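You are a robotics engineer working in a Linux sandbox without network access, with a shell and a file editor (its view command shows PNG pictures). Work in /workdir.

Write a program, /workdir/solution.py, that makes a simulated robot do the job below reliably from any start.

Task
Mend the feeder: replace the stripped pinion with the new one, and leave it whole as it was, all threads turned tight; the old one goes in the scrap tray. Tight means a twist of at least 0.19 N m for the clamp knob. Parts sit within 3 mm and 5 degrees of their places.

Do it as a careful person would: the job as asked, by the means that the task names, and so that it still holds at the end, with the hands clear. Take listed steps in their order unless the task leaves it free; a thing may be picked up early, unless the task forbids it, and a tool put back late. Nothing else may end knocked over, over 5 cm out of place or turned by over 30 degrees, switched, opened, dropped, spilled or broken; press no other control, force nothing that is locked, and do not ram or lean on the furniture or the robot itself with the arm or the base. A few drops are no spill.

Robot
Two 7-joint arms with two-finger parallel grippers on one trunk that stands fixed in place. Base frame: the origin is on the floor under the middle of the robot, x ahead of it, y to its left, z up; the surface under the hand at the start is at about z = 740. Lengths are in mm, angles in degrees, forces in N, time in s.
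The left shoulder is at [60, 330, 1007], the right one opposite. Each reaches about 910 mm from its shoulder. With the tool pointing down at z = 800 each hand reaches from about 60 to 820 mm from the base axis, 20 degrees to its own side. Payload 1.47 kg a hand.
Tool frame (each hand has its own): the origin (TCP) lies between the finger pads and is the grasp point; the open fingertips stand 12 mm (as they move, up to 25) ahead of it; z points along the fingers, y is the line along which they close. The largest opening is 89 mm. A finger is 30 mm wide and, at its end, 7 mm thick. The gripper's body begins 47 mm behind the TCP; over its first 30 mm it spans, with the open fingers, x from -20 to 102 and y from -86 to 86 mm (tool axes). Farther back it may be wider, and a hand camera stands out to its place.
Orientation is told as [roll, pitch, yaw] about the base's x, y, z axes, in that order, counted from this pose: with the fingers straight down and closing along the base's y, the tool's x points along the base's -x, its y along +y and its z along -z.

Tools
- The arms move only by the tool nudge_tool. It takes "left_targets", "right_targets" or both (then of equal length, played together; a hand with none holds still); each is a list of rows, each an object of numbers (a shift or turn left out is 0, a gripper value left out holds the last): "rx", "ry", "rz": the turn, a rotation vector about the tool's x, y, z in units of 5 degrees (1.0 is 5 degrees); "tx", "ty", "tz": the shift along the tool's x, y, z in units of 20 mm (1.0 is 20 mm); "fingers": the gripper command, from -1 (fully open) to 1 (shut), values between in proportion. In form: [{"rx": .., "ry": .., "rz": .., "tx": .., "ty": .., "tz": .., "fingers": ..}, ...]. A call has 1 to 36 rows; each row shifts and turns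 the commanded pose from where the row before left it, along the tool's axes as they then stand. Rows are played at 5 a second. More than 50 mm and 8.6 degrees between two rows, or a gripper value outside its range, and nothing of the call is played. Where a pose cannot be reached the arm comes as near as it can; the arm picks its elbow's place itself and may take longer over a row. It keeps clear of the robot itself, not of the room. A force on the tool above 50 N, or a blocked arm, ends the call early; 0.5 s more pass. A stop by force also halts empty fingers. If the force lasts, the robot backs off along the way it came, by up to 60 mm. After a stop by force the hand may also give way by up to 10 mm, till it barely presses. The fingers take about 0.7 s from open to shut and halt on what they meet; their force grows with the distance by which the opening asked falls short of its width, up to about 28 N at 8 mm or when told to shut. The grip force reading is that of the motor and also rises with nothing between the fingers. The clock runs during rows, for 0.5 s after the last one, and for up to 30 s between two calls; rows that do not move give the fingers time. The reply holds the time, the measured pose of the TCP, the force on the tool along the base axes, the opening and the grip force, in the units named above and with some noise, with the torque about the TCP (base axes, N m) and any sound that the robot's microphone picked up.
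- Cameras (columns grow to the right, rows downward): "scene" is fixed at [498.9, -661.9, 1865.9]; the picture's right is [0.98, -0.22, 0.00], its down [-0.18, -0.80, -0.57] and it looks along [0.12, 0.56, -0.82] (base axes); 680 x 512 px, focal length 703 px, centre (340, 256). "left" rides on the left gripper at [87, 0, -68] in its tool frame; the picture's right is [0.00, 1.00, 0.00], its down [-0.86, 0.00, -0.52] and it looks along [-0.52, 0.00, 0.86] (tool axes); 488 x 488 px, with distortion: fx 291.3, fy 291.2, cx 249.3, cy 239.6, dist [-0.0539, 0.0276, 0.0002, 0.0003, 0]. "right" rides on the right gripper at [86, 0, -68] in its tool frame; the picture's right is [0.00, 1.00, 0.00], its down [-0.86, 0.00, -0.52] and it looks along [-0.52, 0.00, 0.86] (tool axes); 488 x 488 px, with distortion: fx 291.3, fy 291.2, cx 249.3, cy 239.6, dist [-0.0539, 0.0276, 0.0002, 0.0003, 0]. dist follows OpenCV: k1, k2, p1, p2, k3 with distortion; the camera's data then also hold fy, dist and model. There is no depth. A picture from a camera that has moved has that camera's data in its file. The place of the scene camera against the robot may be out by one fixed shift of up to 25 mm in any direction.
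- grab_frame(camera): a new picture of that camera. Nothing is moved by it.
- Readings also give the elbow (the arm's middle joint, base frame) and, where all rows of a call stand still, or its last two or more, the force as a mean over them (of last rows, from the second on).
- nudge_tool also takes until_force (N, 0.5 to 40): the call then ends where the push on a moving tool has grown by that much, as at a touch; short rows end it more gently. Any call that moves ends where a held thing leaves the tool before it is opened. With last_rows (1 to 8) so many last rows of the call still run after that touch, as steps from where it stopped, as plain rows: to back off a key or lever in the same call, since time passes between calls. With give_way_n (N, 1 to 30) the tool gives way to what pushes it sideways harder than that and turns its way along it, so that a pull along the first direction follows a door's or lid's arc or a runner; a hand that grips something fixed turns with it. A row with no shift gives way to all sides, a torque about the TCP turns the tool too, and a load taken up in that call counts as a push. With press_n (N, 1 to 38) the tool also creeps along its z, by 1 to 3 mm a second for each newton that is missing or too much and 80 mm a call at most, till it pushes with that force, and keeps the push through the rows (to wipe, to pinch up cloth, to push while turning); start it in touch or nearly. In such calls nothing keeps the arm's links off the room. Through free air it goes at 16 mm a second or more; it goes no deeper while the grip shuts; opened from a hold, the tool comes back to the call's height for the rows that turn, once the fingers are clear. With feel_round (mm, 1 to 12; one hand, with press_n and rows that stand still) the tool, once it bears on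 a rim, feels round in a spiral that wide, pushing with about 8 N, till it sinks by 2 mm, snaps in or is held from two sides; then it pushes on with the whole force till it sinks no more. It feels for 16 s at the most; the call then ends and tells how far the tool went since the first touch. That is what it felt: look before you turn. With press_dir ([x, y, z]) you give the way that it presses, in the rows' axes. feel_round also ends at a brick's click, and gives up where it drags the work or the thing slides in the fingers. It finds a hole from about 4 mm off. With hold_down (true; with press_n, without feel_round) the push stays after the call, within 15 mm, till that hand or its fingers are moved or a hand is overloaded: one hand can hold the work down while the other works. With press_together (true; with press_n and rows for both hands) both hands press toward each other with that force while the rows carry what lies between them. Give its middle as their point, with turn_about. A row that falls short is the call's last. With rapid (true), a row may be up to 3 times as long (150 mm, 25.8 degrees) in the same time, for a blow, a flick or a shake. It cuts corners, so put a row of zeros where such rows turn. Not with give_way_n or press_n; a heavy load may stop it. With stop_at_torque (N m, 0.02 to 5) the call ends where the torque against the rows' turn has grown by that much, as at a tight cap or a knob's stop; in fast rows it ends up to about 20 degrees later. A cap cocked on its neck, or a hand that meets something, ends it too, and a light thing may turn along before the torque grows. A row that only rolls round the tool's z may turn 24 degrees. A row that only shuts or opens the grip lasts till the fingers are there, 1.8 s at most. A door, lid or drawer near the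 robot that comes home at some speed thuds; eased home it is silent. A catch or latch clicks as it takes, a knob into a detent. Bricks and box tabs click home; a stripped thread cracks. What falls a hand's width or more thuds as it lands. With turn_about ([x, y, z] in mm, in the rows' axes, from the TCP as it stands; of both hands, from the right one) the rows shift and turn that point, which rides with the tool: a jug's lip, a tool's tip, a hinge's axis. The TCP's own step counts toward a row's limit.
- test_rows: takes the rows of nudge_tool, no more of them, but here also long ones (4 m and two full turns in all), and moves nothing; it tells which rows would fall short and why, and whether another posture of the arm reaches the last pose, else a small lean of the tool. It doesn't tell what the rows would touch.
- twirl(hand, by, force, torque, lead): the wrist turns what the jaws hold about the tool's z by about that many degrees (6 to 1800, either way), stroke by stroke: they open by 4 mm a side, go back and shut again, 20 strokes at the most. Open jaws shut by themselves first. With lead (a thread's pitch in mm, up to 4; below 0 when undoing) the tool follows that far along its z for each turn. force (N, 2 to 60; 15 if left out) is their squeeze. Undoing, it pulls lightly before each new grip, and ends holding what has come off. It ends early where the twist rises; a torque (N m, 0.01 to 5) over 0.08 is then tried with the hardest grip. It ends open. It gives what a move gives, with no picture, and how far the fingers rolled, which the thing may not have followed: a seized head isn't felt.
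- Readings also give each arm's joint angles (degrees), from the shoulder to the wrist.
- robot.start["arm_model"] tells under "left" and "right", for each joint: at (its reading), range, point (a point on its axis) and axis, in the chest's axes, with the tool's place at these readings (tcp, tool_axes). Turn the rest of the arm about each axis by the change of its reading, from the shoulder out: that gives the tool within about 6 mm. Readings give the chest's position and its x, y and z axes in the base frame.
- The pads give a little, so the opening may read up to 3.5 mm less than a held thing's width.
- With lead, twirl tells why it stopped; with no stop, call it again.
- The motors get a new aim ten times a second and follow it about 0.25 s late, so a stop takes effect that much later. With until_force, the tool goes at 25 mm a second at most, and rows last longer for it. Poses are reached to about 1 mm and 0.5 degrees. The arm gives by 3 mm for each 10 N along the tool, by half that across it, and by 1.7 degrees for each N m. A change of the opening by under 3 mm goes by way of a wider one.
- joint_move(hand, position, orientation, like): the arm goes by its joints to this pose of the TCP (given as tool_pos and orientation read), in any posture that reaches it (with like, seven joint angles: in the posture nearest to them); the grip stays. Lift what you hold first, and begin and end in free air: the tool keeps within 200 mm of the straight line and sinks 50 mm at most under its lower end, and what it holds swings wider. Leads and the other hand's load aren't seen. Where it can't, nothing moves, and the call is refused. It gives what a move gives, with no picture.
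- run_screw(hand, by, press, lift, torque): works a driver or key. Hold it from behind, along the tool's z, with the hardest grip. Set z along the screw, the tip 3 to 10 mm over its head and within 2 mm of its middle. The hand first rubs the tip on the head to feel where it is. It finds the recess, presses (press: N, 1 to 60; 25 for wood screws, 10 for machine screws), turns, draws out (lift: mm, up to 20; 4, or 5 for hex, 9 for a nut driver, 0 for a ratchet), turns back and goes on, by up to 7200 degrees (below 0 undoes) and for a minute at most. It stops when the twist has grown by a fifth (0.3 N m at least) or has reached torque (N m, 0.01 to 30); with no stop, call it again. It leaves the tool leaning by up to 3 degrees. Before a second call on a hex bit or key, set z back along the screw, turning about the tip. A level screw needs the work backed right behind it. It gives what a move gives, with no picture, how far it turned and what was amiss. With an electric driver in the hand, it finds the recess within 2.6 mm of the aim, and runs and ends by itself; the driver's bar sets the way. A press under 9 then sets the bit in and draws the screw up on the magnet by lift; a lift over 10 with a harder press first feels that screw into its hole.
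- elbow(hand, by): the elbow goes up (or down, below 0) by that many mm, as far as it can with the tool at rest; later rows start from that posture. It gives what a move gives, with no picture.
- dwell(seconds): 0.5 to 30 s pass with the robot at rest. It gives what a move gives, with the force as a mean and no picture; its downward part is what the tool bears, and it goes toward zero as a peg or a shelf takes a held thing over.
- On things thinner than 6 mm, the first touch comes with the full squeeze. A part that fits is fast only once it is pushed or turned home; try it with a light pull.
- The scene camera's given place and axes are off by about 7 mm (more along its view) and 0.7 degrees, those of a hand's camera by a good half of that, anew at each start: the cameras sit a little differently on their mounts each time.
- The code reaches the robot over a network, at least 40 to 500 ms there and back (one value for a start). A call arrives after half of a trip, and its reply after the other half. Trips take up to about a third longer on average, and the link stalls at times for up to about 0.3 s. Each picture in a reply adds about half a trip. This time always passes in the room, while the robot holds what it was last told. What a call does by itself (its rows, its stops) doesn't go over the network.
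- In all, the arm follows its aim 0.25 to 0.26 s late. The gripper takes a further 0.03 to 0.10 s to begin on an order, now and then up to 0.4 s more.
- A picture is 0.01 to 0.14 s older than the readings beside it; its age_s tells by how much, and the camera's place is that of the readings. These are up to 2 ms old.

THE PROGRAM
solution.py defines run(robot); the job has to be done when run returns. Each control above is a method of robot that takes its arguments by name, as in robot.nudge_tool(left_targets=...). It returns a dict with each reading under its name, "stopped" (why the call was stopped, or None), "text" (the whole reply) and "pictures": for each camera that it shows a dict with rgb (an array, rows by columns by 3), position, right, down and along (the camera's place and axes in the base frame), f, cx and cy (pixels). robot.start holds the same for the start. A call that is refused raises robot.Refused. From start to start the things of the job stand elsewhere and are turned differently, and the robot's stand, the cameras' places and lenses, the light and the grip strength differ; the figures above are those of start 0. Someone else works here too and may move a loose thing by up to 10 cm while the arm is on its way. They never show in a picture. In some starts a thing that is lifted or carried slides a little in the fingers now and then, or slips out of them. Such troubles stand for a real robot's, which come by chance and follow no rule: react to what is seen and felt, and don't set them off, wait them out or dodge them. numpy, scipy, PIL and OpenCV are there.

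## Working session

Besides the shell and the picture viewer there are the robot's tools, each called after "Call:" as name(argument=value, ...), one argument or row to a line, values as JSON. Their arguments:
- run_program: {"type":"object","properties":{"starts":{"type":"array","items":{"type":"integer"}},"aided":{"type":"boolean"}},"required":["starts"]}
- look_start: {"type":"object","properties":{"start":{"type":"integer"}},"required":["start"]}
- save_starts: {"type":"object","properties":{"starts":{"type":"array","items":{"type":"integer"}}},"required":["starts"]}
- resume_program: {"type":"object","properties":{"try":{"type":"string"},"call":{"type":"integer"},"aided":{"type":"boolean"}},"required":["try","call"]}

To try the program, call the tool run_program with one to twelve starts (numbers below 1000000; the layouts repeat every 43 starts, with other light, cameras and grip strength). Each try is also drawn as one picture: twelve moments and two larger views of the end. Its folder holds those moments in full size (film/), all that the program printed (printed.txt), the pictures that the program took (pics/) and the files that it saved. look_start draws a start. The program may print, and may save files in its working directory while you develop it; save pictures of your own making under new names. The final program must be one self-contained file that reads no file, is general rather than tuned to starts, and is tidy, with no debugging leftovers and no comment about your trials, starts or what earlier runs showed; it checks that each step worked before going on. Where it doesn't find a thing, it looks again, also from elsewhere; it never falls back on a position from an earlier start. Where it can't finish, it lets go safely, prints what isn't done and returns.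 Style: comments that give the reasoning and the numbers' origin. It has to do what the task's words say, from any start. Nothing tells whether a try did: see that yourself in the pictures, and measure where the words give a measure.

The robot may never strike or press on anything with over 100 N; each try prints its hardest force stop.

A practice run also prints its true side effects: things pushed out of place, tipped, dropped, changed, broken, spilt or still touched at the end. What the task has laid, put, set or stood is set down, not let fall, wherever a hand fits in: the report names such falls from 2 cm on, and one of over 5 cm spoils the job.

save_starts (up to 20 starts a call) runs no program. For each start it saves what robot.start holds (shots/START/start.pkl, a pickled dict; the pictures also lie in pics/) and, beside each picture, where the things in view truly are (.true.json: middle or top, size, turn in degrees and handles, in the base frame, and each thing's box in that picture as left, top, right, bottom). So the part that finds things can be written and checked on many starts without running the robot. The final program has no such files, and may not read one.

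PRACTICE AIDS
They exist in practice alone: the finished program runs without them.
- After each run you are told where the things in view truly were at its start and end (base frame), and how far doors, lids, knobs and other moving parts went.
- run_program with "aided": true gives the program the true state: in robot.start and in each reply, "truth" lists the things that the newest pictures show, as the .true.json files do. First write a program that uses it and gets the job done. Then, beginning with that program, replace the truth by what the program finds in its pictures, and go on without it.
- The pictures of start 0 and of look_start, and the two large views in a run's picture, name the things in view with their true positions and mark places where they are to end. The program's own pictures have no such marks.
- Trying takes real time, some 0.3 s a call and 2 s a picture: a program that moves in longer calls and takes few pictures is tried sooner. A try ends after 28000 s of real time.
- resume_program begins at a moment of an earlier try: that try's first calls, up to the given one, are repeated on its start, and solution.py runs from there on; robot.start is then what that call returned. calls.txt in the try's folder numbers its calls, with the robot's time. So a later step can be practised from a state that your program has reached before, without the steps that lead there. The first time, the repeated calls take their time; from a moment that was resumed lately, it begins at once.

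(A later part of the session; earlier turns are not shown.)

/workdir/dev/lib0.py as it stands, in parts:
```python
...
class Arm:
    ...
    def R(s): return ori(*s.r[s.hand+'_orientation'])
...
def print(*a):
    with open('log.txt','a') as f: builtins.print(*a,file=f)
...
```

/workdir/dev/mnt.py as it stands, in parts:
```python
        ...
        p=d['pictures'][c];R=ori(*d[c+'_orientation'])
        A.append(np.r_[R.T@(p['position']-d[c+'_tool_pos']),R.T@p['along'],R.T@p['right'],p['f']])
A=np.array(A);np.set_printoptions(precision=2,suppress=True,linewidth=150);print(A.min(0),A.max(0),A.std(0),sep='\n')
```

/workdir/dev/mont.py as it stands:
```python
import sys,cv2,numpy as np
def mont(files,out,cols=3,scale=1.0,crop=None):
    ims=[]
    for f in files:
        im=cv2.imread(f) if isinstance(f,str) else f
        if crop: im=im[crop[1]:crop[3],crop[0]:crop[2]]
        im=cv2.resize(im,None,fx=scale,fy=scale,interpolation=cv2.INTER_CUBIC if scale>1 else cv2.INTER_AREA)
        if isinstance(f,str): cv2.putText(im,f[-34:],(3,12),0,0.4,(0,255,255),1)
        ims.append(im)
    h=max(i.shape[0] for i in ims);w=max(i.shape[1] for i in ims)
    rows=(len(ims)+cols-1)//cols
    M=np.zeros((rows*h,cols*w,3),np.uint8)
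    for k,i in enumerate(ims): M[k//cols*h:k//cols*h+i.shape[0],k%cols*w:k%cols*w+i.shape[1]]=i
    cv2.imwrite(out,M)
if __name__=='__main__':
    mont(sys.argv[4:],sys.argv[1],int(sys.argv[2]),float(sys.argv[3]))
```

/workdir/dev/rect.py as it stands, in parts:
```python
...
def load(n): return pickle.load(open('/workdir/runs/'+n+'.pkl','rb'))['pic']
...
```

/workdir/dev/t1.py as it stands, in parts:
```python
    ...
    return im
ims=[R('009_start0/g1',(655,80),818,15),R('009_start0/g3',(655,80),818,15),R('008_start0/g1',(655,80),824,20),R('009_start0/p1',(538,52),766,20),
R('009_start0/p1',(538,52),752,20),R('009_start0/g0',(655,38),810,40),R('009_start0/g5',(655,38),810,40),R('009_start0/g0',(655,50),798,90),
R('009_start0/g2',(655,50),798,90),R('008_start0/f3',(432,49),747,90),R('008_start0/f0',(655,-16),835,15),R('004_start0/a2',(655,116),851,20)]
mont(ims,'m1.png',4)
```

View /workdir/dev/m1.png

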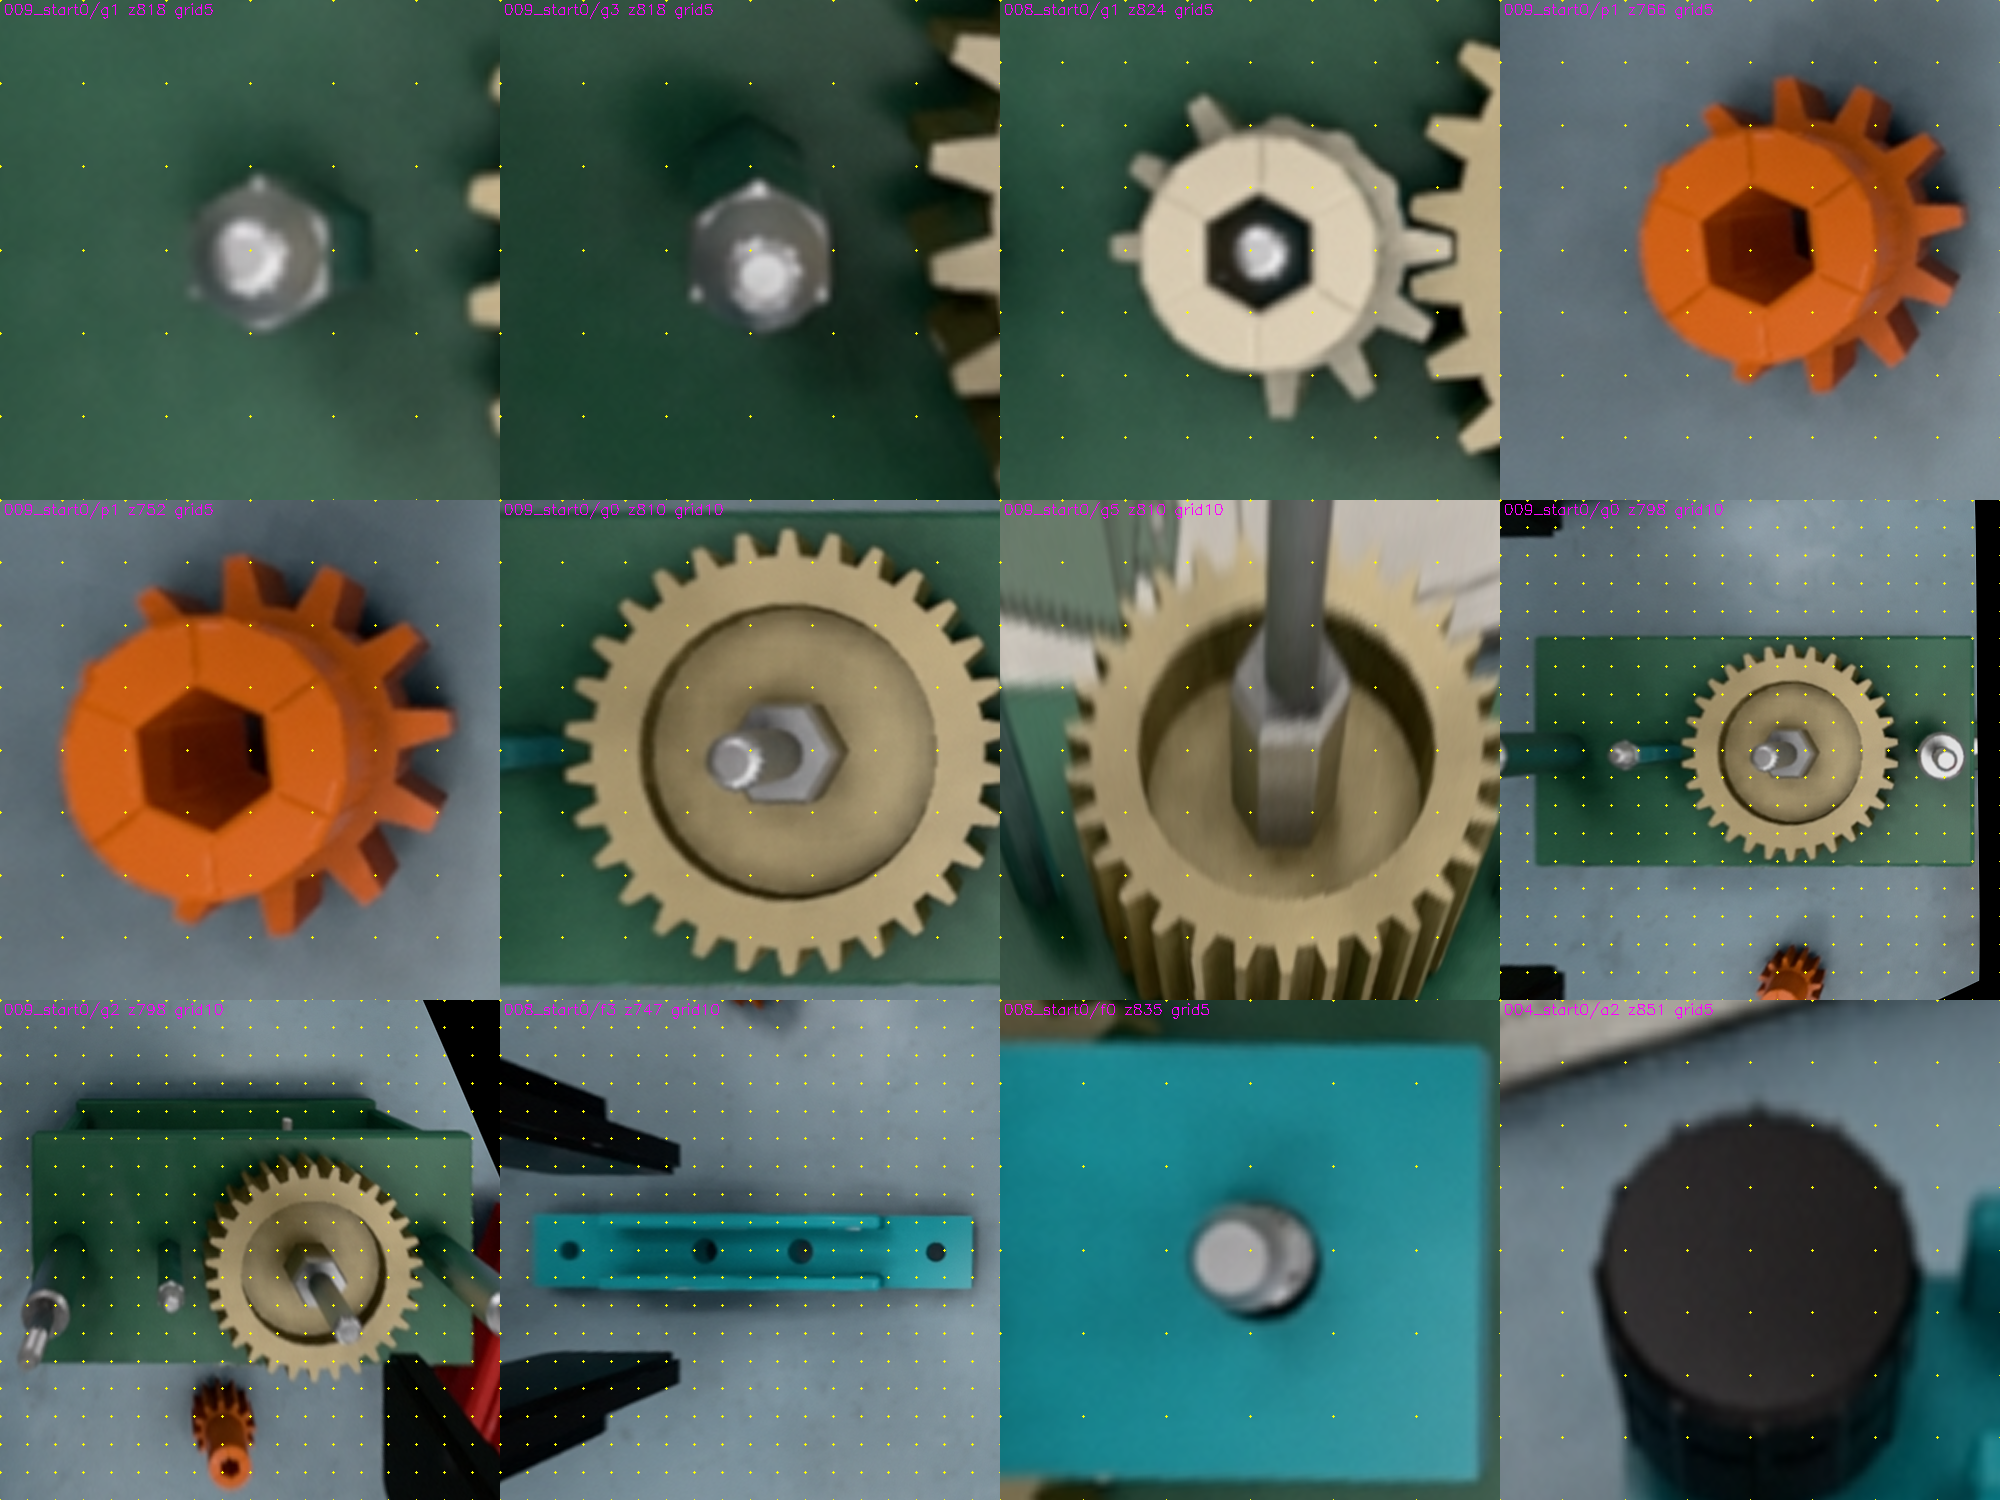

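```bash
cd /workdir; cat > src/1_head.py <<'E'
"""Mend the feeder: knobs off, bridge off, pinion changed, bridge on, knobs tight.

Lengths are in mm, angles in degrees, forces in N.  Sizes of the parts were
measured in rectified close-ups; sizes of the robot come from its description.
Everything is located by fitting solid models to outlines in the hand cameras.
"""
import itertools

import cv2
import numpy as np
from scipy.optimize import least_squares
from scipy.spatial.transform import Rotation

BENCH = 740.0
UP = np.array([0.0, 0.0, 1.0])


class Trouble(Exception):
    """A step did not work."""


class Lost(Trouble):
    """The part is no longer held as it was taken."""


# ---------------------------------------------------------------- geometry

def turn(vector):
    """Rotation matrix of a rotation vector."""
    return cv2.Rodrigues(np.radians(np.asarray(vector, float)))[0]


def turn_of(matrix):
    return Rotation.from_matrix(matrix).as_rotvec(degrees=True)


def spin(angle):
    return turn([0, 0, angle])


def wrap(angle, period=360.0):
    return (angle + period / 2) % period - period / 2


def heading(vector):
    return np.degrees(np.arctan2(vector[1], vector[0]))


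def norm(vectors):
    return np.linalg.norm(vectors, axis=-1)


class Pose:
    """A frame: its origin p and its axes, the columns of R."""

    def __init__(self, p=(0, 0, 0), R=np.eye(3)):
        self.p, self.R = np.array(p, float), np.array(R, float)

    def __call__(self, points):
        return np.asarray(points, float) @ self.R.T + self.p

    def __matmul__(self, other):
        return Pose(self(other.p), self.R @ other.R)

    def inverse(self):
        return Pose(-self.p @ self.R, self.R.T)

    def shifted(self, by):
        return Pose(self.p + by, self.R)

    def raised(self, by):
        return self.shifted(by * UP)

    def at_height(self, z):
        return self.raised(z - self.p[2])

    @property
    def yaw(self):
        return heading(self.R[:, 0])

    @property
    def tilt(self):
        return np.degrees(np.arccos(np.clip(self.R[2, 2], -1, 1)))


def prism(outline, low, high):
    return np.array([[x, y, z] for z in (low, high) for x, y in outline], float)


def box(x, y, z):
    return np.array(list(itertools.product(x, y, z)), float)


def circle(radius, count=24):
    angles = np.arange(count) * 2 * np.pi / count
    return radius * np.c_[np.cos(angles), np.sin(angles)]


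def gear(teeth, root, tip, root_width, tip_width, low, high):
    """Convex pieces of a spur gear with a tooth along x."""
    tooth = prism([(r, s * w / 2) for r, w in ((root - 0.5, root_width), (tip, tip_width))
                   for s in (-1, 1)], low, high)
    return ([prism(circle(root, 2 * teeth), low, high)]
            + [tooth @ spin(360 * k / teeth).T for k in range(teeth)])


E
cat > src/3_vision.py <<'E'
# ---------------------------------------------------------------- pictures

BENCH_RGB = np.array([130.0, 150.0, 157.0])   # pictures are balanced to make the bench this colour

# Ranges of hue, saturation and value in a balanced picture.
COLOURS = {
    "green": ((115, 168), (0.22, 1), (12, 255)),
    "teal": ((176, 200), (0.48, 1), (35, 400)),
    "orange": ((9, 34), (0.55, 1), (28, 400)),
    "red": ((-25, 7), (0.45, 1), (30, 400)),
    "beige": ((25, 70), (0.10, 0.62), (35, 400)),
    "brass": ((28, 85), (0.15, 1), (18, 400)),
    "paper": ((-25, 110), (0.025, 0.22), (95, 400)),
    "bench": ((150, 250), (0.03, 0.45), (50, 400)),
}


def has_colour(rgb, name):
    hue, sat, value = np.moveaxis(cv2.cvtColor(rgb, cv2.COLOR_RGB2HSV), -1, 0)
    if name == "black":    # glossy black looks dark grey, but never as blue as a shadow on the bench
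        return (value < 24) | ((value < 100) & (sat * value < 17) & (rgb[..., 1] - rgb[..., 0] < 7))
    (h0, h1), (s0, s1), (v0, v1) = COLOURS[name]
    return ((hue - h0) % 360 <= h1 - h0) & (sat >= s0) & (sat <= s1) & (value >= v0) & (value <= v1)


def sample(image, pixels):
    """Values of an image at a 2-D array of places; 0 outside it."""
    pixels = np.clip(pixels, -9, 4000).astype(np.float32)
    return cv2.remap(image, pixels, None, cv2.INTER_LINEAR)


class View:
    """One picture of a hand camera.

    mount is that camera's error on its mount (shift, then turn, in its own
    axes); the array is shared by all its views and corrected in place.
    """

    def __init__(self, picture, mount, tool, opening):
        self.mount, self.tool, self.opening = mount, tool, opening
        u, _, v = np.linalg.svd(np.array([picture[k] for k in ("right", "down", "along")]).T)
        self.nominal = Pose(picture["position"], u @ v)
        self.focal = np.array([picture["f"], picture.get("fy", picture["f"])])
        self.centre = np.array([picture["cx"], picture["cy"]])
        self.dist = np.array(picture.get("dist", np.zeros(5)), float)
        self.rgb = picture["rgb"].astype(np.float32)
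        self.shape = self.rgb.shape[:2]
        red, green, blue = self.rgb.reshape(-1, 3).T
        bench = (green > 75) & (red > 0.72 * green) & (red < 0.97 * green) & (blue > 0.92 * green)
        if bench.mean() > 0.05:
            self.rgb *= BENCH_RGB / np.median(self.rgb.reshape(-1, 3)[bench], axis=0)
        self.smooth = cv2.GaussianBlur(self.rgb, (0, 0), 0.8)
        self.own = self.draw([tool(piece) for piece in hand_pieces(opening)[:-1]])

    def camera(self):
        return self.nominal @ Pose(self.mount[:3], turn(self.mount[3:]))

    def flat(self, points):
        """Undistorted image coordinates at unit focal length."""
        local = self.camera().inverse()(points)
        return local[..., :2] / np.maximum(local[..., 2:], 5.0)

    def distort(self, flat):
        r2 = np.minimum((flat ** 2).sum(-1, keepdims=True), 2.0)
        k1, k2, p1, p2, k3 = self.dist
        bent = (flat * (1 + r2 * (k1 + r2 * (k2 + r2 * k3)))
                + 2 * flat[..., :1] * flat[..., 1:] * [p1, p2] + (r2 + 2 * flat ** 2) * [p2, p1])
        return bent * self.focal + self.centre

    def project(self, points):
        return self.distort(self.flat(points))

    def on_level(self, pixels, z):
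        """Where the rays of these pixels meet the height z."""
        pixels = np.asarray(pixels, float)
        flat = (pixels - self.centre) / self.focal
        for _ in range(5):
            flat = flat + (pixels - self.distort(flat)) / self.focal
        camera = self.camera()
        rays = np.concatenate([flat, np.ones_like(flat[..., :1])], -1) @ camera.R.T
        return camera.p + rays * (z - camera.p[2]) / np.minimum(rays[..., 2:], -1e-3)

    def clear(self, pixels):
        """Which pixels are in the picture and not behind the hand itself."""
        col, row = np.moveaxis(np.round(pixels).astype(int), -1, 0)
        inside = (col > 1) & (row > 1) & (col < self.shape[1] - 2) & (row < self.shape[0] - 2)
        return inside & ~self.own[row * inside, col * inside]

    def mask(self, colour):
        return has_colour(self.smooth, colour) & ~self.own

    def draw(self, pieces):
        """Mask of the pixels that convex pieces cover."""
        mask = np.zeros(self.shape, np.uint8)
        for piece in pieces:
            hull = cv2.convexHull(self.flat(piece).astype(np.float32))[:, 0]
            share = np.linspace(0, 1, 4, endpoint=False)[:, None]
            rim = hull[:, None] + share * (np.roll(hull, -1, 0) - hull)[:, None]
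            pixels = np.clip(self.distort(rim.reshape(-1, 2)), -3000, 3000)
            cv2.fillPoly(mask, [np.round(8 * pixels).astype(np.int32)], 1, shift=3)
        return mask > 0

    def outline(self, pieces, pose):
        """Points of a solid (its own frame) on its outline, and the outward normals in the picture."""
        points, normals, hulls = [], [], []
        for piece in pieces:
            flat = self.flat(pose(piece)) * self.focal
            order = cv2.convexHull(flat.astype(np.float32), returnPoints=False)[:, 0]
            following = np.roll(order, -1)
            sides = flat[following] - flat[order]
            lengths = norm(sides) + 1e-9
            outward = sides[:, ::-1] * [1, -1] / lengths[:, None]
            ends = np.cumsum(lengths)
            along = np.arange(1.0, ends[-1], max(2.0, ends[-1] / 250))
            side = np.searchsorted(ends, along)
            share = ((ends[side] - along) / lengths[side])[:, None]
            points.append(share * piece[order[side]] + (1 - share) * piece[following[side]])
            normals.append(outward[side])
            hulls.append((outward, (outward * flat[order]).sum(1)))
        points, normals = np.concatenate(points), np.concatenate(normals)
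        beside = self.flat(pose(points)) * self.focal + 1.5 * normals
        free = np.all([(beside @ n.T - d).max(1) > 0 for n, d in hulls], axis=0)
        return points[free], normals[free]

    def edges(self, pieces, pose, colour, reach):
        """Pairs outline points with the nearest place, within reach pixels, where the colour ends.

        Gives the points, their normals, those places, and the share of the
        visible outline that found one.
        """
        points, normals = self.outline(pieces, pose)
        pixels = self.project(pose(points))
        seen = self.clear(pixels) & self.clear(pixels + 4 * normals)
        points, normals, pixels = points[seen], normals[seen], pixels[seen]
        if not len(points):
            return points, normals, pixels, 0.0
        steps = np.arange(-reach - 1.5, reach + 1.6, 0.5)
        hit = has_colour(sample(self.smooth, pixels[:, None] + steps[:, None] * normals[:, None]), colour)
        ends = hit[:, :-5] & hit[:, 2:-3] & ~hit[:, 3:-2] & ~hit[:, 5:]
        offsets = steps[2:-3] + 0.25
        pixels = pixels + offsets[np.argmin(abs(offsets) + 999 * ~ends, 1), None] * normals
        # The true edge is where the colours on both sides mix evenly, whatever the thresholds were.
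        steps = np.linspace(-2.5, 2.5, 11)
        for _ in range(2):
            profile = sample(self.rgb, pixels[:, None] + steps[:, None] * normals[:, None])
            contrast = profile[:, 0] - profile[:, -1]
            mix = np.einsum("nkc,nc->nk", profile - profile[:, -1:], contrast) / (norm(contrast) ** 2 + 1)[:, None]
            pixels = pixels + 0.5 * (np.clip(mix, 0, 1).sum(1) - 5.5)[:, None] * normals
        found = ends.any(1) & (norm(contrast) > 18)
        return points[found], normals[found], pixels[found], found.mean()


def fit(scene, start, spread, reaches):
    """Adjusts parameters until the outlines of solids lie on the edges in the pictures.

    scene(parameters) lists (view, pieces, pose, colour).  spread says how far
    each parameter is expected from start.  Gives the parameters and the share
    of each outline that ends up within about a pixel of an edge.
    """
    start = np.array(start, float)
    values = np.r_[start, 0.0]       # the last one takes up the even swelling of outlines by blur
    for reach in reaches:
        pairs = [view.edges(*solid, reach) for view, *solid in scene(values[:-1])]

        def misfits(v):
            return [((view.project(pose(points)) - pixels) * normals).sum(1) + v[-1]
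                    for (view, _, pose, _), (points, normals, pixels, _) in zip(scene(v[:-1]), pairs)]

        values = least_squares(lambda v: np.concatenate(misfits(v) + [(v[:-1] - start) / spread, 6 * v[-1:]]),
                               values, loss="soft_l1", f_scale=reach / 8, max_nfev=12).x
    shares = [pair[3] * np.mean(abs(gap) < 1.2) if len(gap) else 0.0 for gap, pair in zip(misfits(values), pairs)]
    return values[:-1], np.array(shares)


E
cat > src/2_models.py <<'E'
def hand_pieces(opening):
    """Convex pieces of the hand in its tool frame; the last is the camera."""
    tip = np.interp(opening, [34, 45, 60, 89], [25, 23.7, 21.3, 12])
    inner = opening / 2
    finger = [box((-15, 15), (inner, inner + 7), (tip - 50, tip)),
              box((-15, 15), (inner, inner + 14), (tip - 50, tip - 16)),
              np.r_[box((-15, 15), (inner + 2, inner + 26), (tip - 42,)),
                    box((-15, 15), (inner + 2, 60 + 0.3 * opening), (-65,))]]
    return (finger + [piece * [1, -1, 1] for piece in finger]
            + [box((70, 104), (-20, 20), (-100, -47))])


E
cat > dev/common.py <<'E'
import glob,pickle,sys,numpy as np,cv2
sys.path.insert(0,'/workdir/dev')
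exec(compile(''.join(open(f).read() for f in sorted(glob.glob('/workdir/src/*.py'))),'sol','exec'),globals())
from mont import mont
np.set_printoptions(precision=2,suppress=True,linewidth=170)
def tool_of(r,h): return Pose(r[h+'_tool_pos'],Rotation.from_euler('xyz',r[h+'_orientation'],degrees=True).as_matrix()@np.diag([-1,1,-1.]))
def oldview(n,m):
    d=pickle.load(open('/workdir/runs/'+n+'.pkl','rb'))
    return View(d['pic'],m,tool_of(d['last'],'left'),d['last']['left_grip_width'])
def overlay(v,solids,sc=2,own=True):
    im=cv2.resize(np.clip(v.rgb[...,::-1],0,255).astype(np.uint8),None,fx=sc,fy=sc,interpolation=cv2.INTER_CUBIC)
    if own:
        cs,_=cv2.findContours(cv2.resize(v.own.astype(np.uint8),None,fx=sc,fy=sc),cv2.RETR_LIST,cv2.CHAIN_APPROX_NONE);cv2.drawContours(im,cs,-1,(255,0,255),1)
    for pieces,pose in solids:
        pts,n=v.outline(pieces,pose)
        for u in (v.project(pose(pts))+.5)*sc-.5:
            if 0<=u[0]<im.shape[1]-1 and 0<=u[1]<im.shape[0]-1: im[int(round(u[1])),int(round(u[0]))]=(0,255,255)
    return im
E
cat > dev/t2.py <<'E'
from common import *
import time
m=np.array([-3.7,-0.25,-2.25,0.21,-0.05,-0.54])
A=[oldview('004_start0/'+n,m) for n in ['a0','a1','a2','a3','a5','a7','a10']]
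B=[oldview('009_start0/'+n,m) for n in ['g0','g1','g2','g3','g4','g5']]
C=[oldview(n,m) for n in ['009_start0/p0','009_start0/p1','004_start0/a6','008_start0/f3','008_start0/g4','009_start0/g3']]
D=[oldview(n,m) for n in ['008_start0/e3','008_start0/e4','008_start0/e5']]
K=[oldview(n,m) for n in ['009_start0/p2','009_start0/p1','009_start0/p0']]
names=dict(f=0,dx=79,dy=41,dz=798,dlo=794,kr=12.8,ktop=851,kbev=1.,klo=841,wy=-17.25,wroot=31,wtip=35.6,wrw=4.8,wtw=2,wtop=810,wlo=799,
 proot=10.5,ptip=15.3,prw=3.6,ptw=1.8,ph=12,phub=9.5,px=538,py=52,pyaw=7,bx=655,by=50,bl=79,bw=13,bt=7,rl=48,kx=501,ky=200)
f0=A[0].focal.copy()
def scene(x):
    m[:]=x[:6];d=type('D',(),dict(zip(names,x[6:])))
    for v in A+B+C+D+K: v.focal=f0*(1+d.f/100)
    F=Pose([655,50,0],spin(90));out=[]
    deck=[box((-d.dx,d.dx),(-d.dy,d.dy),(d.dlo,d.dz))]
    knob=[np.r_[prism(circle(d.kr),d.klo,d.ktop-d.kbev),prism(circle(d.kr-d.kbev),d.klo,d.ktop)]]
    wheel=gear(30,d.wroot,d.wtip,d.wrw,d.wtw,d.wlo,d.wtop)
    pin=gear(12,d.proot,d.ptip,d.prw,d.ptw,0,d.ph)+[prism(circle(d.phub),0,26)]
    br=[box((-d.bl,d.bl),(-d.bw,d.bw),(0,d.bt)),box((-d.rl,d.rl),(d.bw-4,d.bw),(0,16)),box((-d.rl,d.rl),(-d.bw+4,-d.bw),(0,16))]
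    for v in A+B: out.append((v,deck,F,'green'))
    for v in A:
        for s in (-66,66): out.append((v,knob,F@Pose([s,0,0]),'black'))
    for v in K: out.append((v,knob,Pose([d.kx,d.ky,-95]),'black'))
    for v in B: out.append((v,wheel,F@Pose([d.wy,0,0],spin(6)),'brass'))
    for v in C: out.append((v,pin,Pose([d.px,d.py,740],spin(d.pyaw)),'orange'))
    for v in D: out.append((v,br,Pose([d.bx,d.by,828],spin(90)),'teal'))
    return out
# shape fit: points re-expressed through convex weights
from scipy.optimize import nnls
x=np.r_[m,list(names.values())];x0=x.copy()
free=float(sys.argv[1])
for reach in (5,3,2,2):
    sc=scene(x);pairs=[]
    for v,pieces,pose,col in sc:
        pts,n,px,sh=v.edges(pieces,pose,col,reach)
        V=np.concatenate(pieces);idx=[];off=0
        for p in pieces:
            o=cv2.convexHull((v.flat(pose(p))*v.focal).astype(np.float32),returnPoints=False)[:,0]+off;idx.append(np.c_[o,np.roll(o,-1)]);off+=len(p)
        idx=np.concatenate(idx);a=V[idx[:,0]];b=V[idx[:,1]]-a
        t=np.clip(((pts[:,None]-a)*b).sum(-1)/((b*b).sum(-1)+1e-12),0,1);k=np.argmin(norm(a+t[...,None]*b-pts[:,None]),1) if len(pts) else np.zeros(0,int)
        pairs.append((idx[k],t[np.arange(len(k)),k][:,None],n,px))
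    def res(x):
        o=[]
        for (v,pieces,pose,col),(ix,t,n,px) in zip(scene(x),pairs):
            V=np.concatenate(pieces);o.append(((v.project(pose(V[ix[:,0]]*(1-t)+V[ix[:,1]]*t))-px)*n).sum(1))
        return np.concatenate(o+[(x-x0)*0.2,[x[6]*(0 if free else 1e4)]])
    r=least_squares(res,x,loss='cauchy',f_scale=0.4,max_nfev=10,x_scale='jac');x=r.x
print(x[:6],{k:round(float(a),2) for k,a in zip(names,x[6:])},len(r.fun),np.median(abs(r.fun)),r.cost)
sc=scene(x)
mont([overlay(v,[(s[1],s[2]) for s in sc if s[0] is v],1.4) for v in [A[2],A[4],B[5],C[1],D[1],K[0]]],'m1.png',3)
E
cd dev; time python3 t2.py 1;python3 t2.py 0
```

```text
[-3.97 -0.43 -1.93  0.04  0.03 -0.53] {'f': -0.08, 'dx': 79.03, 'dy': 41.73, 'dz': 797.18, 'dlo': 738.69, 'kr': 13.44, 'ktop': 851.09, 'kbev': 1.91, 'klo': 840.16, 'wy': -17.65, 'wroot': 31.35, 'wtip': 35.43, 'wrw': 3.92, 'wtw': 1.47, 'wtop': 810.16, 'wlo': 799.18, 'proot': 11.31, 'ptip': 15.14, 'prw': 3.29, 'ptw': 1.71, 'ph': 11.83, 'phub': 9.38, 'px': 538.41, 'py': 51.5, 'pyaw': 6.92, 'bx': 655.17, 'by': 49.19, 'bl': 78.59, 'bw': 12.7, 'bt': 7.71, 'rl': 47.2, 'kx': 500.94, 'ky': 199.95} 5997 0.3491725409835721 434.8395918964216
[-3.98 -0.45 -2.06  0.02  0.04 -0.53] {'f': -0.0, 'dx': 79.09, 'dy': 41.82, 'dz': 797.11, 'dlo': 740.82, 'kr': 13.43, 'ktop': 851.1, 'kbev': 1.86, 'klo': 840.19, 'wy': -17.66, 'wroot': 31.36, 'wtip': 35.45, 'wrw': 3.93, 'wtw': 1.47, 'wtop': 810.18, 'wlo': 799.2, 'proot': 11.29, 'ptip': 15.13, 'prw': 3.25, 'ptw': 1.69, 'ph': 11.91, 'phub': 9.4, 'px': 538.42, 'py': 51.49, 'pyaw': 6.91, 'bx': 655.14, 'by': 49.22, 'bl': 78.59, 'bw': 12.7, 'bt': 7.69, 'rl': 47.29, 'kx': 500.9, 'ky': 200.09} 6107 0.3579762634808452 453.9129124167757
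real	0m8.476s
user	0m11.162s
sys	0m0.288s
```

View /workdir/dev/m1.png

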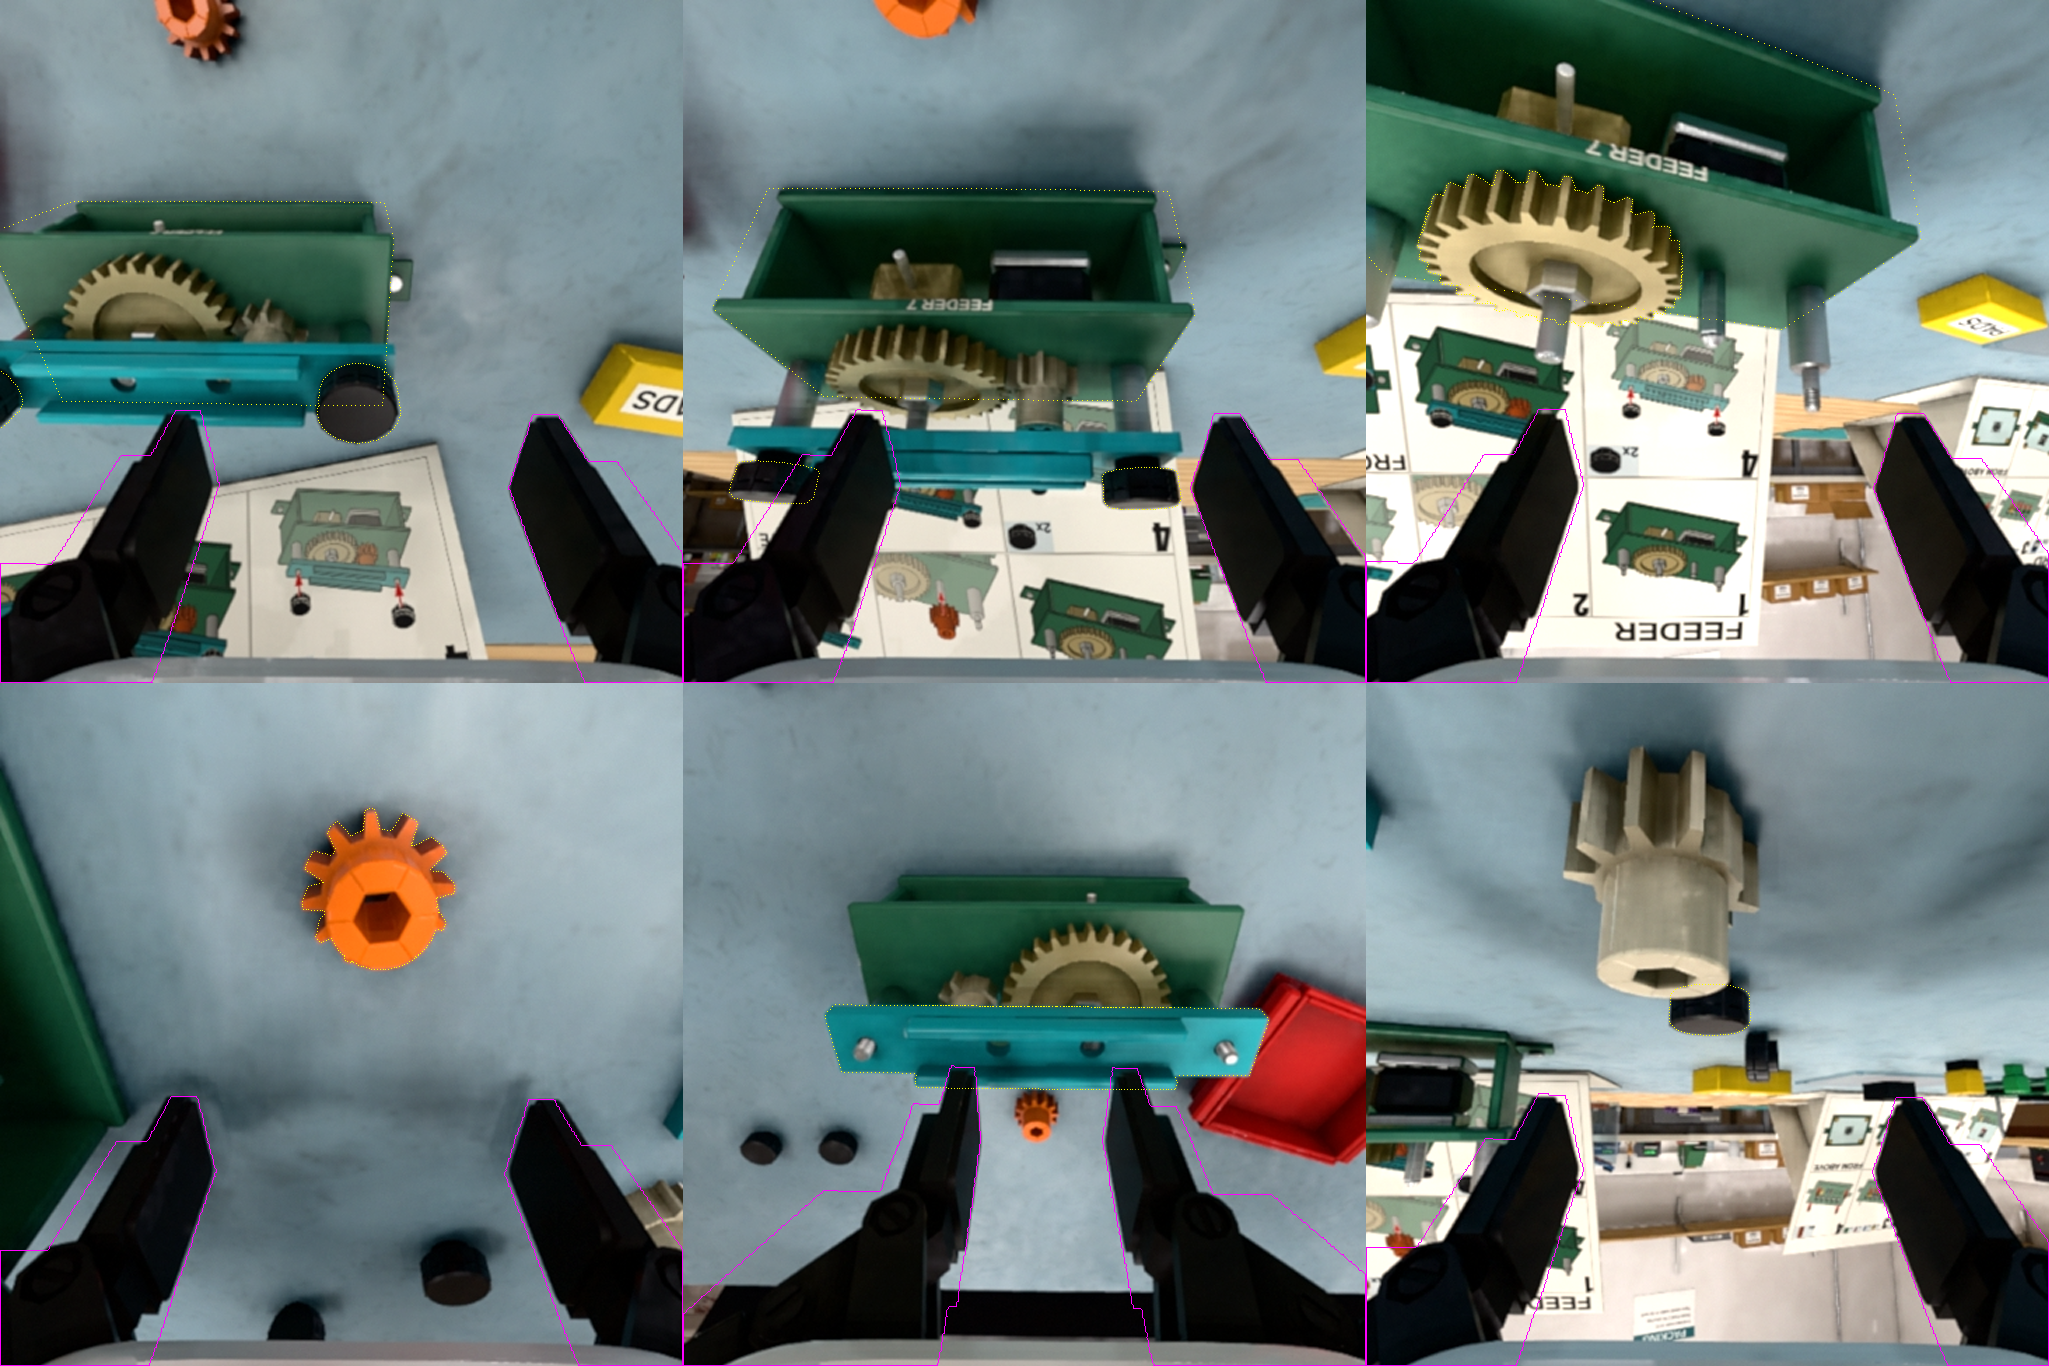

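```bash
cd /workdir/dev; python3 - <<'E'
s=open('t2.py').read()
s=s.replace("dlo=794,","Fx=655,Fy=50,Fa=90,bsx=73,bsy=41,wlx=72,wly=37,")
s=s.replace("F=Pose([655,50,0],spin(90))","F=Pose([d.Fx,d.Fy,0],spin(d.Fa))")
s=s.replace("(d.dlo,d.dz))]","(794,d.dz)),box((-d.bsx,d.bsx),(-d.bsy,d.bsy),(740,743)),box((-d.wlx,d.wlx),(-d.wly,d.wly),(742,795))]")
s=s.replace("mont([overlay","""for v in A+B+C+D:
    p0=v.nominal.p.copy()
    def rv(t):
        v.nominal.p=p0+t;o=[]
        for (w,pieces,pose,col),(ix,tt,n,px) in zip(sc,pairs):
            if w is v:
                V=np.concatenate(pieces);o.append(((v.project(pose(V[ix[:,0]]*(1-tt)+V[ix[:,1]]*tt))-px)*n).sum(1))
        return np.concatenate(o+[t*.3])
    q=least_squares(rv,np.zeros(3),loss='cauchy',f_scale=.4);print(q.x,round(np.median(abs(q.fun)),2),len(q.fun),v.tool.p,round(v.tool.yaw+180));v.nominal.p=p0
mont([overlay""")
open('t2.py','w').write(s)
E
python3 t2.py 0
```

```text
[-3.71 -0.14 -2.12  0.14 -0.03 -0.53] {'f': 0.0, 'dx': 79.24, 'dy': 41.61, 'dz': 797.62, 'Fx': 654.85, 'Fy': 49.61, 'Fa': 90.02, 'bsx': 74.61, 'bsy': 41.82, 'wlx': 54.76, 'wly': 8.33, 'kr': 13.05, 'ktop': 850.89, 'kbev': 1.13, 'klo': 840.03, 'wy': -17.32, 'wroot': 31.38, 'wtip': 35.48, 'wrw': 4.16, 'wtw': 1.53, 'wtop': 810.19, 'wlo': 799.34, 'proot': 11.17, 'ptip': 15.15, 'prw': 3.54, 'ptw': 1.69, 'ph': 11.8, 'phub': 9.42, 'px': 538.27, 'py': 51.58, 'pyaw': 6.9, 'bx': 655.05, 'by': 49.24, 'bl': 77.8, 'bw': 12.8, 'bt': 7.58, 'rl': 47.23, 'kx': 501.05, 'ky': 199.83} 6397 0.3517791032767314 465.01171114514614
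[ 0.76  0.38 -1.06] 0.32 231 [598.9  51.5 959.7] 0
[ 0.24  0.28 -0.31] 0.32 301 [656.   47.6 901.1] 360
[ 0.18  0.02 -0.19] 0.21 223 [653.9 117.7 879. ] 360
[-0.01  0.36 -0.21] 0.2 217 [719.2  47.8 960. ] 0
[-0.53  0.11  0.02] 0.41 158 [612.9  81.  850.8] 0
[ 0.62  0.4  -0.95] 0.19 267 [614.4  49.4 919.9] 304
[-0.23  1.09 -0.29] 0.21 337 [655.5  50.2 921.1] 90
[ 0.15  0.05 -0.19] 0.21 591 [658.3  80.8 867.7] 90
[ 0.04  0.02 -0.14] 0.14 351 [655.  147.8 856.4] 90
[-0.11  0.15 -0.46] 0.25 486 [653.1  80.9 864.6] 180
[-0.04 -0.02  0.05] 0.26 418 [590.8  81.8 830.8] 180
[-0.01 -0.08  0.08] 0.28 317 [699.2  92.9 872.7] 20
[ 0.08 -0.07 -0.08] 0.32 387 [642.2  81.1 865.1] 20
[-0.06 -0.03  0.09] 0.11 141 [536.5  53.7 789.9] 90
[-0.05  0.02 -0.27] 0.18 241 [540.  119.7 763.8] 90
[-0.24  0.23  0.1 ] 0.16 128 [536.9  53.1 794.7] 360
[-0.47 -0.38  0.57] 0.14 129 [429.6  49.8 821.4] 90
[0.21 0.03 1.06] 0.31 140 [640.6  48.9 879.8] 20
[0.1  0.19 0.44] 0.2 101 [590.8  81.8 830.8] 180
[-0.06  1.   -1.02] 0.27 346 [656.8  51.  904.8] 90
[-0.53 -0.18 -1.08] 0.32 349 [652.9  50.8 888.1] 180
[ 0.21 -1.17  0.76] 0.19 396 [620.8  51.5 890.7] 180
```

```bash
cd /workdir/dev; cat > t3.py <<'E'
from common import *
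for f in sorted(glob.glob('../runs/00[458]_start0/*.pkl'))[:36]:
    d=pickle.load(open(f,'rb'));p=d['pic']
    if 'dist' not in p: continue
    T=tool_of(d['last'],'left');A=np.array([p[k] for k in('right','down','along')]).T
    Rc=T.R.T@A
    if 'R00' not in globals():R00=Rc
    print(f[8:],T.inverse()(p['position']),turn_of(Rc@R00.T),p['age_s'])
E
python3 t3.py
```

```text
004_start0/a0.pkl [ 87.32  -0.81 -67.35] [ 0. -0. -0.] 0.047
004_start0/a1.pkl [ 86.62  -0.2  -66.95] [-0.15  0.   -0.08] 0.028
004_start0/a10.pkl [ 87.34   0.16 -68.16] [-0.2   0.13  0.03] 0.045
004_start0/a2.pkl [ 86.7  -0.9 -68.2] [-0.08 -0.02 -0.08] 0.035
004_start0/a3.pkl [ 87.08  -0.44 -67.86] [-0.16  0.05 -0.07] 0.032
004_start0/a4.pkl [ 86.66  -0.42 -68.13] [-0.07  0.07 -0.08] 0.039
004_start0/a5.pkl [ 86.62  -0.54 -68.22] [-0.11 -0.05 -0.06] 0.02
004_start0/a6.pkl [ 87.4   -0.52 -67.3 ] [-0.12  0.01 -0.04] 0.025
004_start0/a7.pkl [ 85.31  -1.48 -67.99] [-0.2   0.01  0.04] 0.029
004_start0/a8.pkl [ 86.    -0.53 -68.2 ] [-0.16 -0.08 -0.07] 0.02
005_start0/a0.pkl [ 87.58   0.05 -68.35] [-0.2   0.11 -0.06] 0.04
005_start0/a1.pkl [ 87.18   0.42 -68.39] [-0.16  0.09 -0.04] 0.021
005_start0/w0.pkl [ 87.18   0.35 -68.15] [-0.2   0.09 -0.08] 0.041
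005_start0/w18.pkl [ 87.18   0.35 -68.15] [-0.2   0.09 -0.08] 0.022
005_start0/w26.pkl [ 87.18   0.35 -68.15] [-0.2   0.09 -0.08] 0.046
005_start0/w40.pkl [ 87.18   0.35 -68.15] [-0.2   0.09 -0.08] 0.026
008_start0/c2.pkl [ 87.42   0.07 -68.25] [-0.19  0.05 -0.01] 0.043
008_start0/d0.pkl [ 86.13  -0.68 -68.1 ] [-0.15 -0.1  -0.04] 0.025
008_start0/d1.pkl [ 86.61  -0.58 -68.26] [-0.11 -0.01 -0.01] 0.029
008_start0/d2.pkl [ 86.54  -0.53 -68.27] [-0.18 -0.09  0.  ] 0.045
008_start0/e2.pkl [ 87.2   -0.23 -68.8 ] [-0.23  0.09  0.22] 0.021
008_start0/e3.pkl [ 87.22   0.31 -68.05] [-0.12  0.11  0.  ] 0.029
008_start0/e4.pkl [ 86.32   0.31 -68.05] [-0.28  0.   -0.05] 0.047
008_start0/e5.pkl [ 86.48   0.35 -67.75] [-0.24 -0.06 -0.02] 0.044
008_start0/f0.pkl [ 87.26   0.29 -68.31] [-0.19  0.14 -0.02] 0.039
008_start0/f1.pkl [ 87.28   0.31 -68.85] [-0.21  0.07  0.02] 0.021
008_start0/f2.pkl [ 87.28   0.11 -67.75] [-0.25  0.05 -0.  ] 0.028
008_start0/f3.pkl [ 87.24   0.17 -68.5 ] [-0.19  0.05 -0.03] 0.021
008_start0/g0.pkl [ 87.26   0.28 -68.31] [-0.21  0.11 -0.09] 0.023
008_start0/g1.pkl [ 85.88  -0.81 -68.55] [-0.22  0.07 -0.06] 0.037
008_start0/g2.pkl [ 86.4    0.75 -68.1 ] [-0.26  0.07  0.03] 0.034
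008_start0/g3.pkl [ 86.14   0.9  -68.4 ] [-0.35  0.01  0.01] 0.022
008_start0/g4.pkl [ 86.9   -0.43 -68.35] [-0.06  0.01 -0.09] 0.03
008_start0/g5.pkl [ 87.51  -1.07 -67.64] [-0.15  0.03 -0.09] 0.038
```

```bash
cd /workdir/dev; cat > t4.py <<'E'
from common import *
ims=[]
body=[np.r_[box((-24,24),(-50,50),(-47,)),box((-45,45),(-62,62),(-150,))],prism(circle(52,12),-300,-150),box((-62,-25),(-28,28),(-125,-75)),np.r_[box((75,95),(-8,8),(-80,)),box((30,50),(-8,8),(-150,))]]
for s,h,c in [(2,'right',(40,30)),(30,'right',(140,0)),(19,'left',(300,0)),(7,'left',(170,0)),(3,'left',(340,90)),(10,'right',(50,0))]:
    d=pickle.load(open(f'../shots/{s}/start.pkl','rb'));T=tool_of(d,h)
    v=View(d['pictures']['scene'],np.zeros(6),T,89)
    im=overlay(v,[([p],T) for p in hand_pieces(89)+body],1.6,False)
    ims.append(im[int(c[1]*1.6):int(c[1]*1.6)+540,int(c[0]*1.6):int(c[0]*1.6)+540])
for n in ['006_start0/c1','008_start0/g6']:
    v=oldview(n,np.zeros(6));u=v.project(v.tool([0,0,-80]))
    im=overlay(v,[([p],v.tool) for p in hand_pieces(v.opening)+body],3,False);ims.append(im[max(0,int(u[1]*3-270)):int(u[1]*3+270),int(u[0]*3-270):int(u[0]*3+270)])
mont(ims,'m1.png',4,0.9)
E
python3 t4.py
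```

```text
(no output)
```

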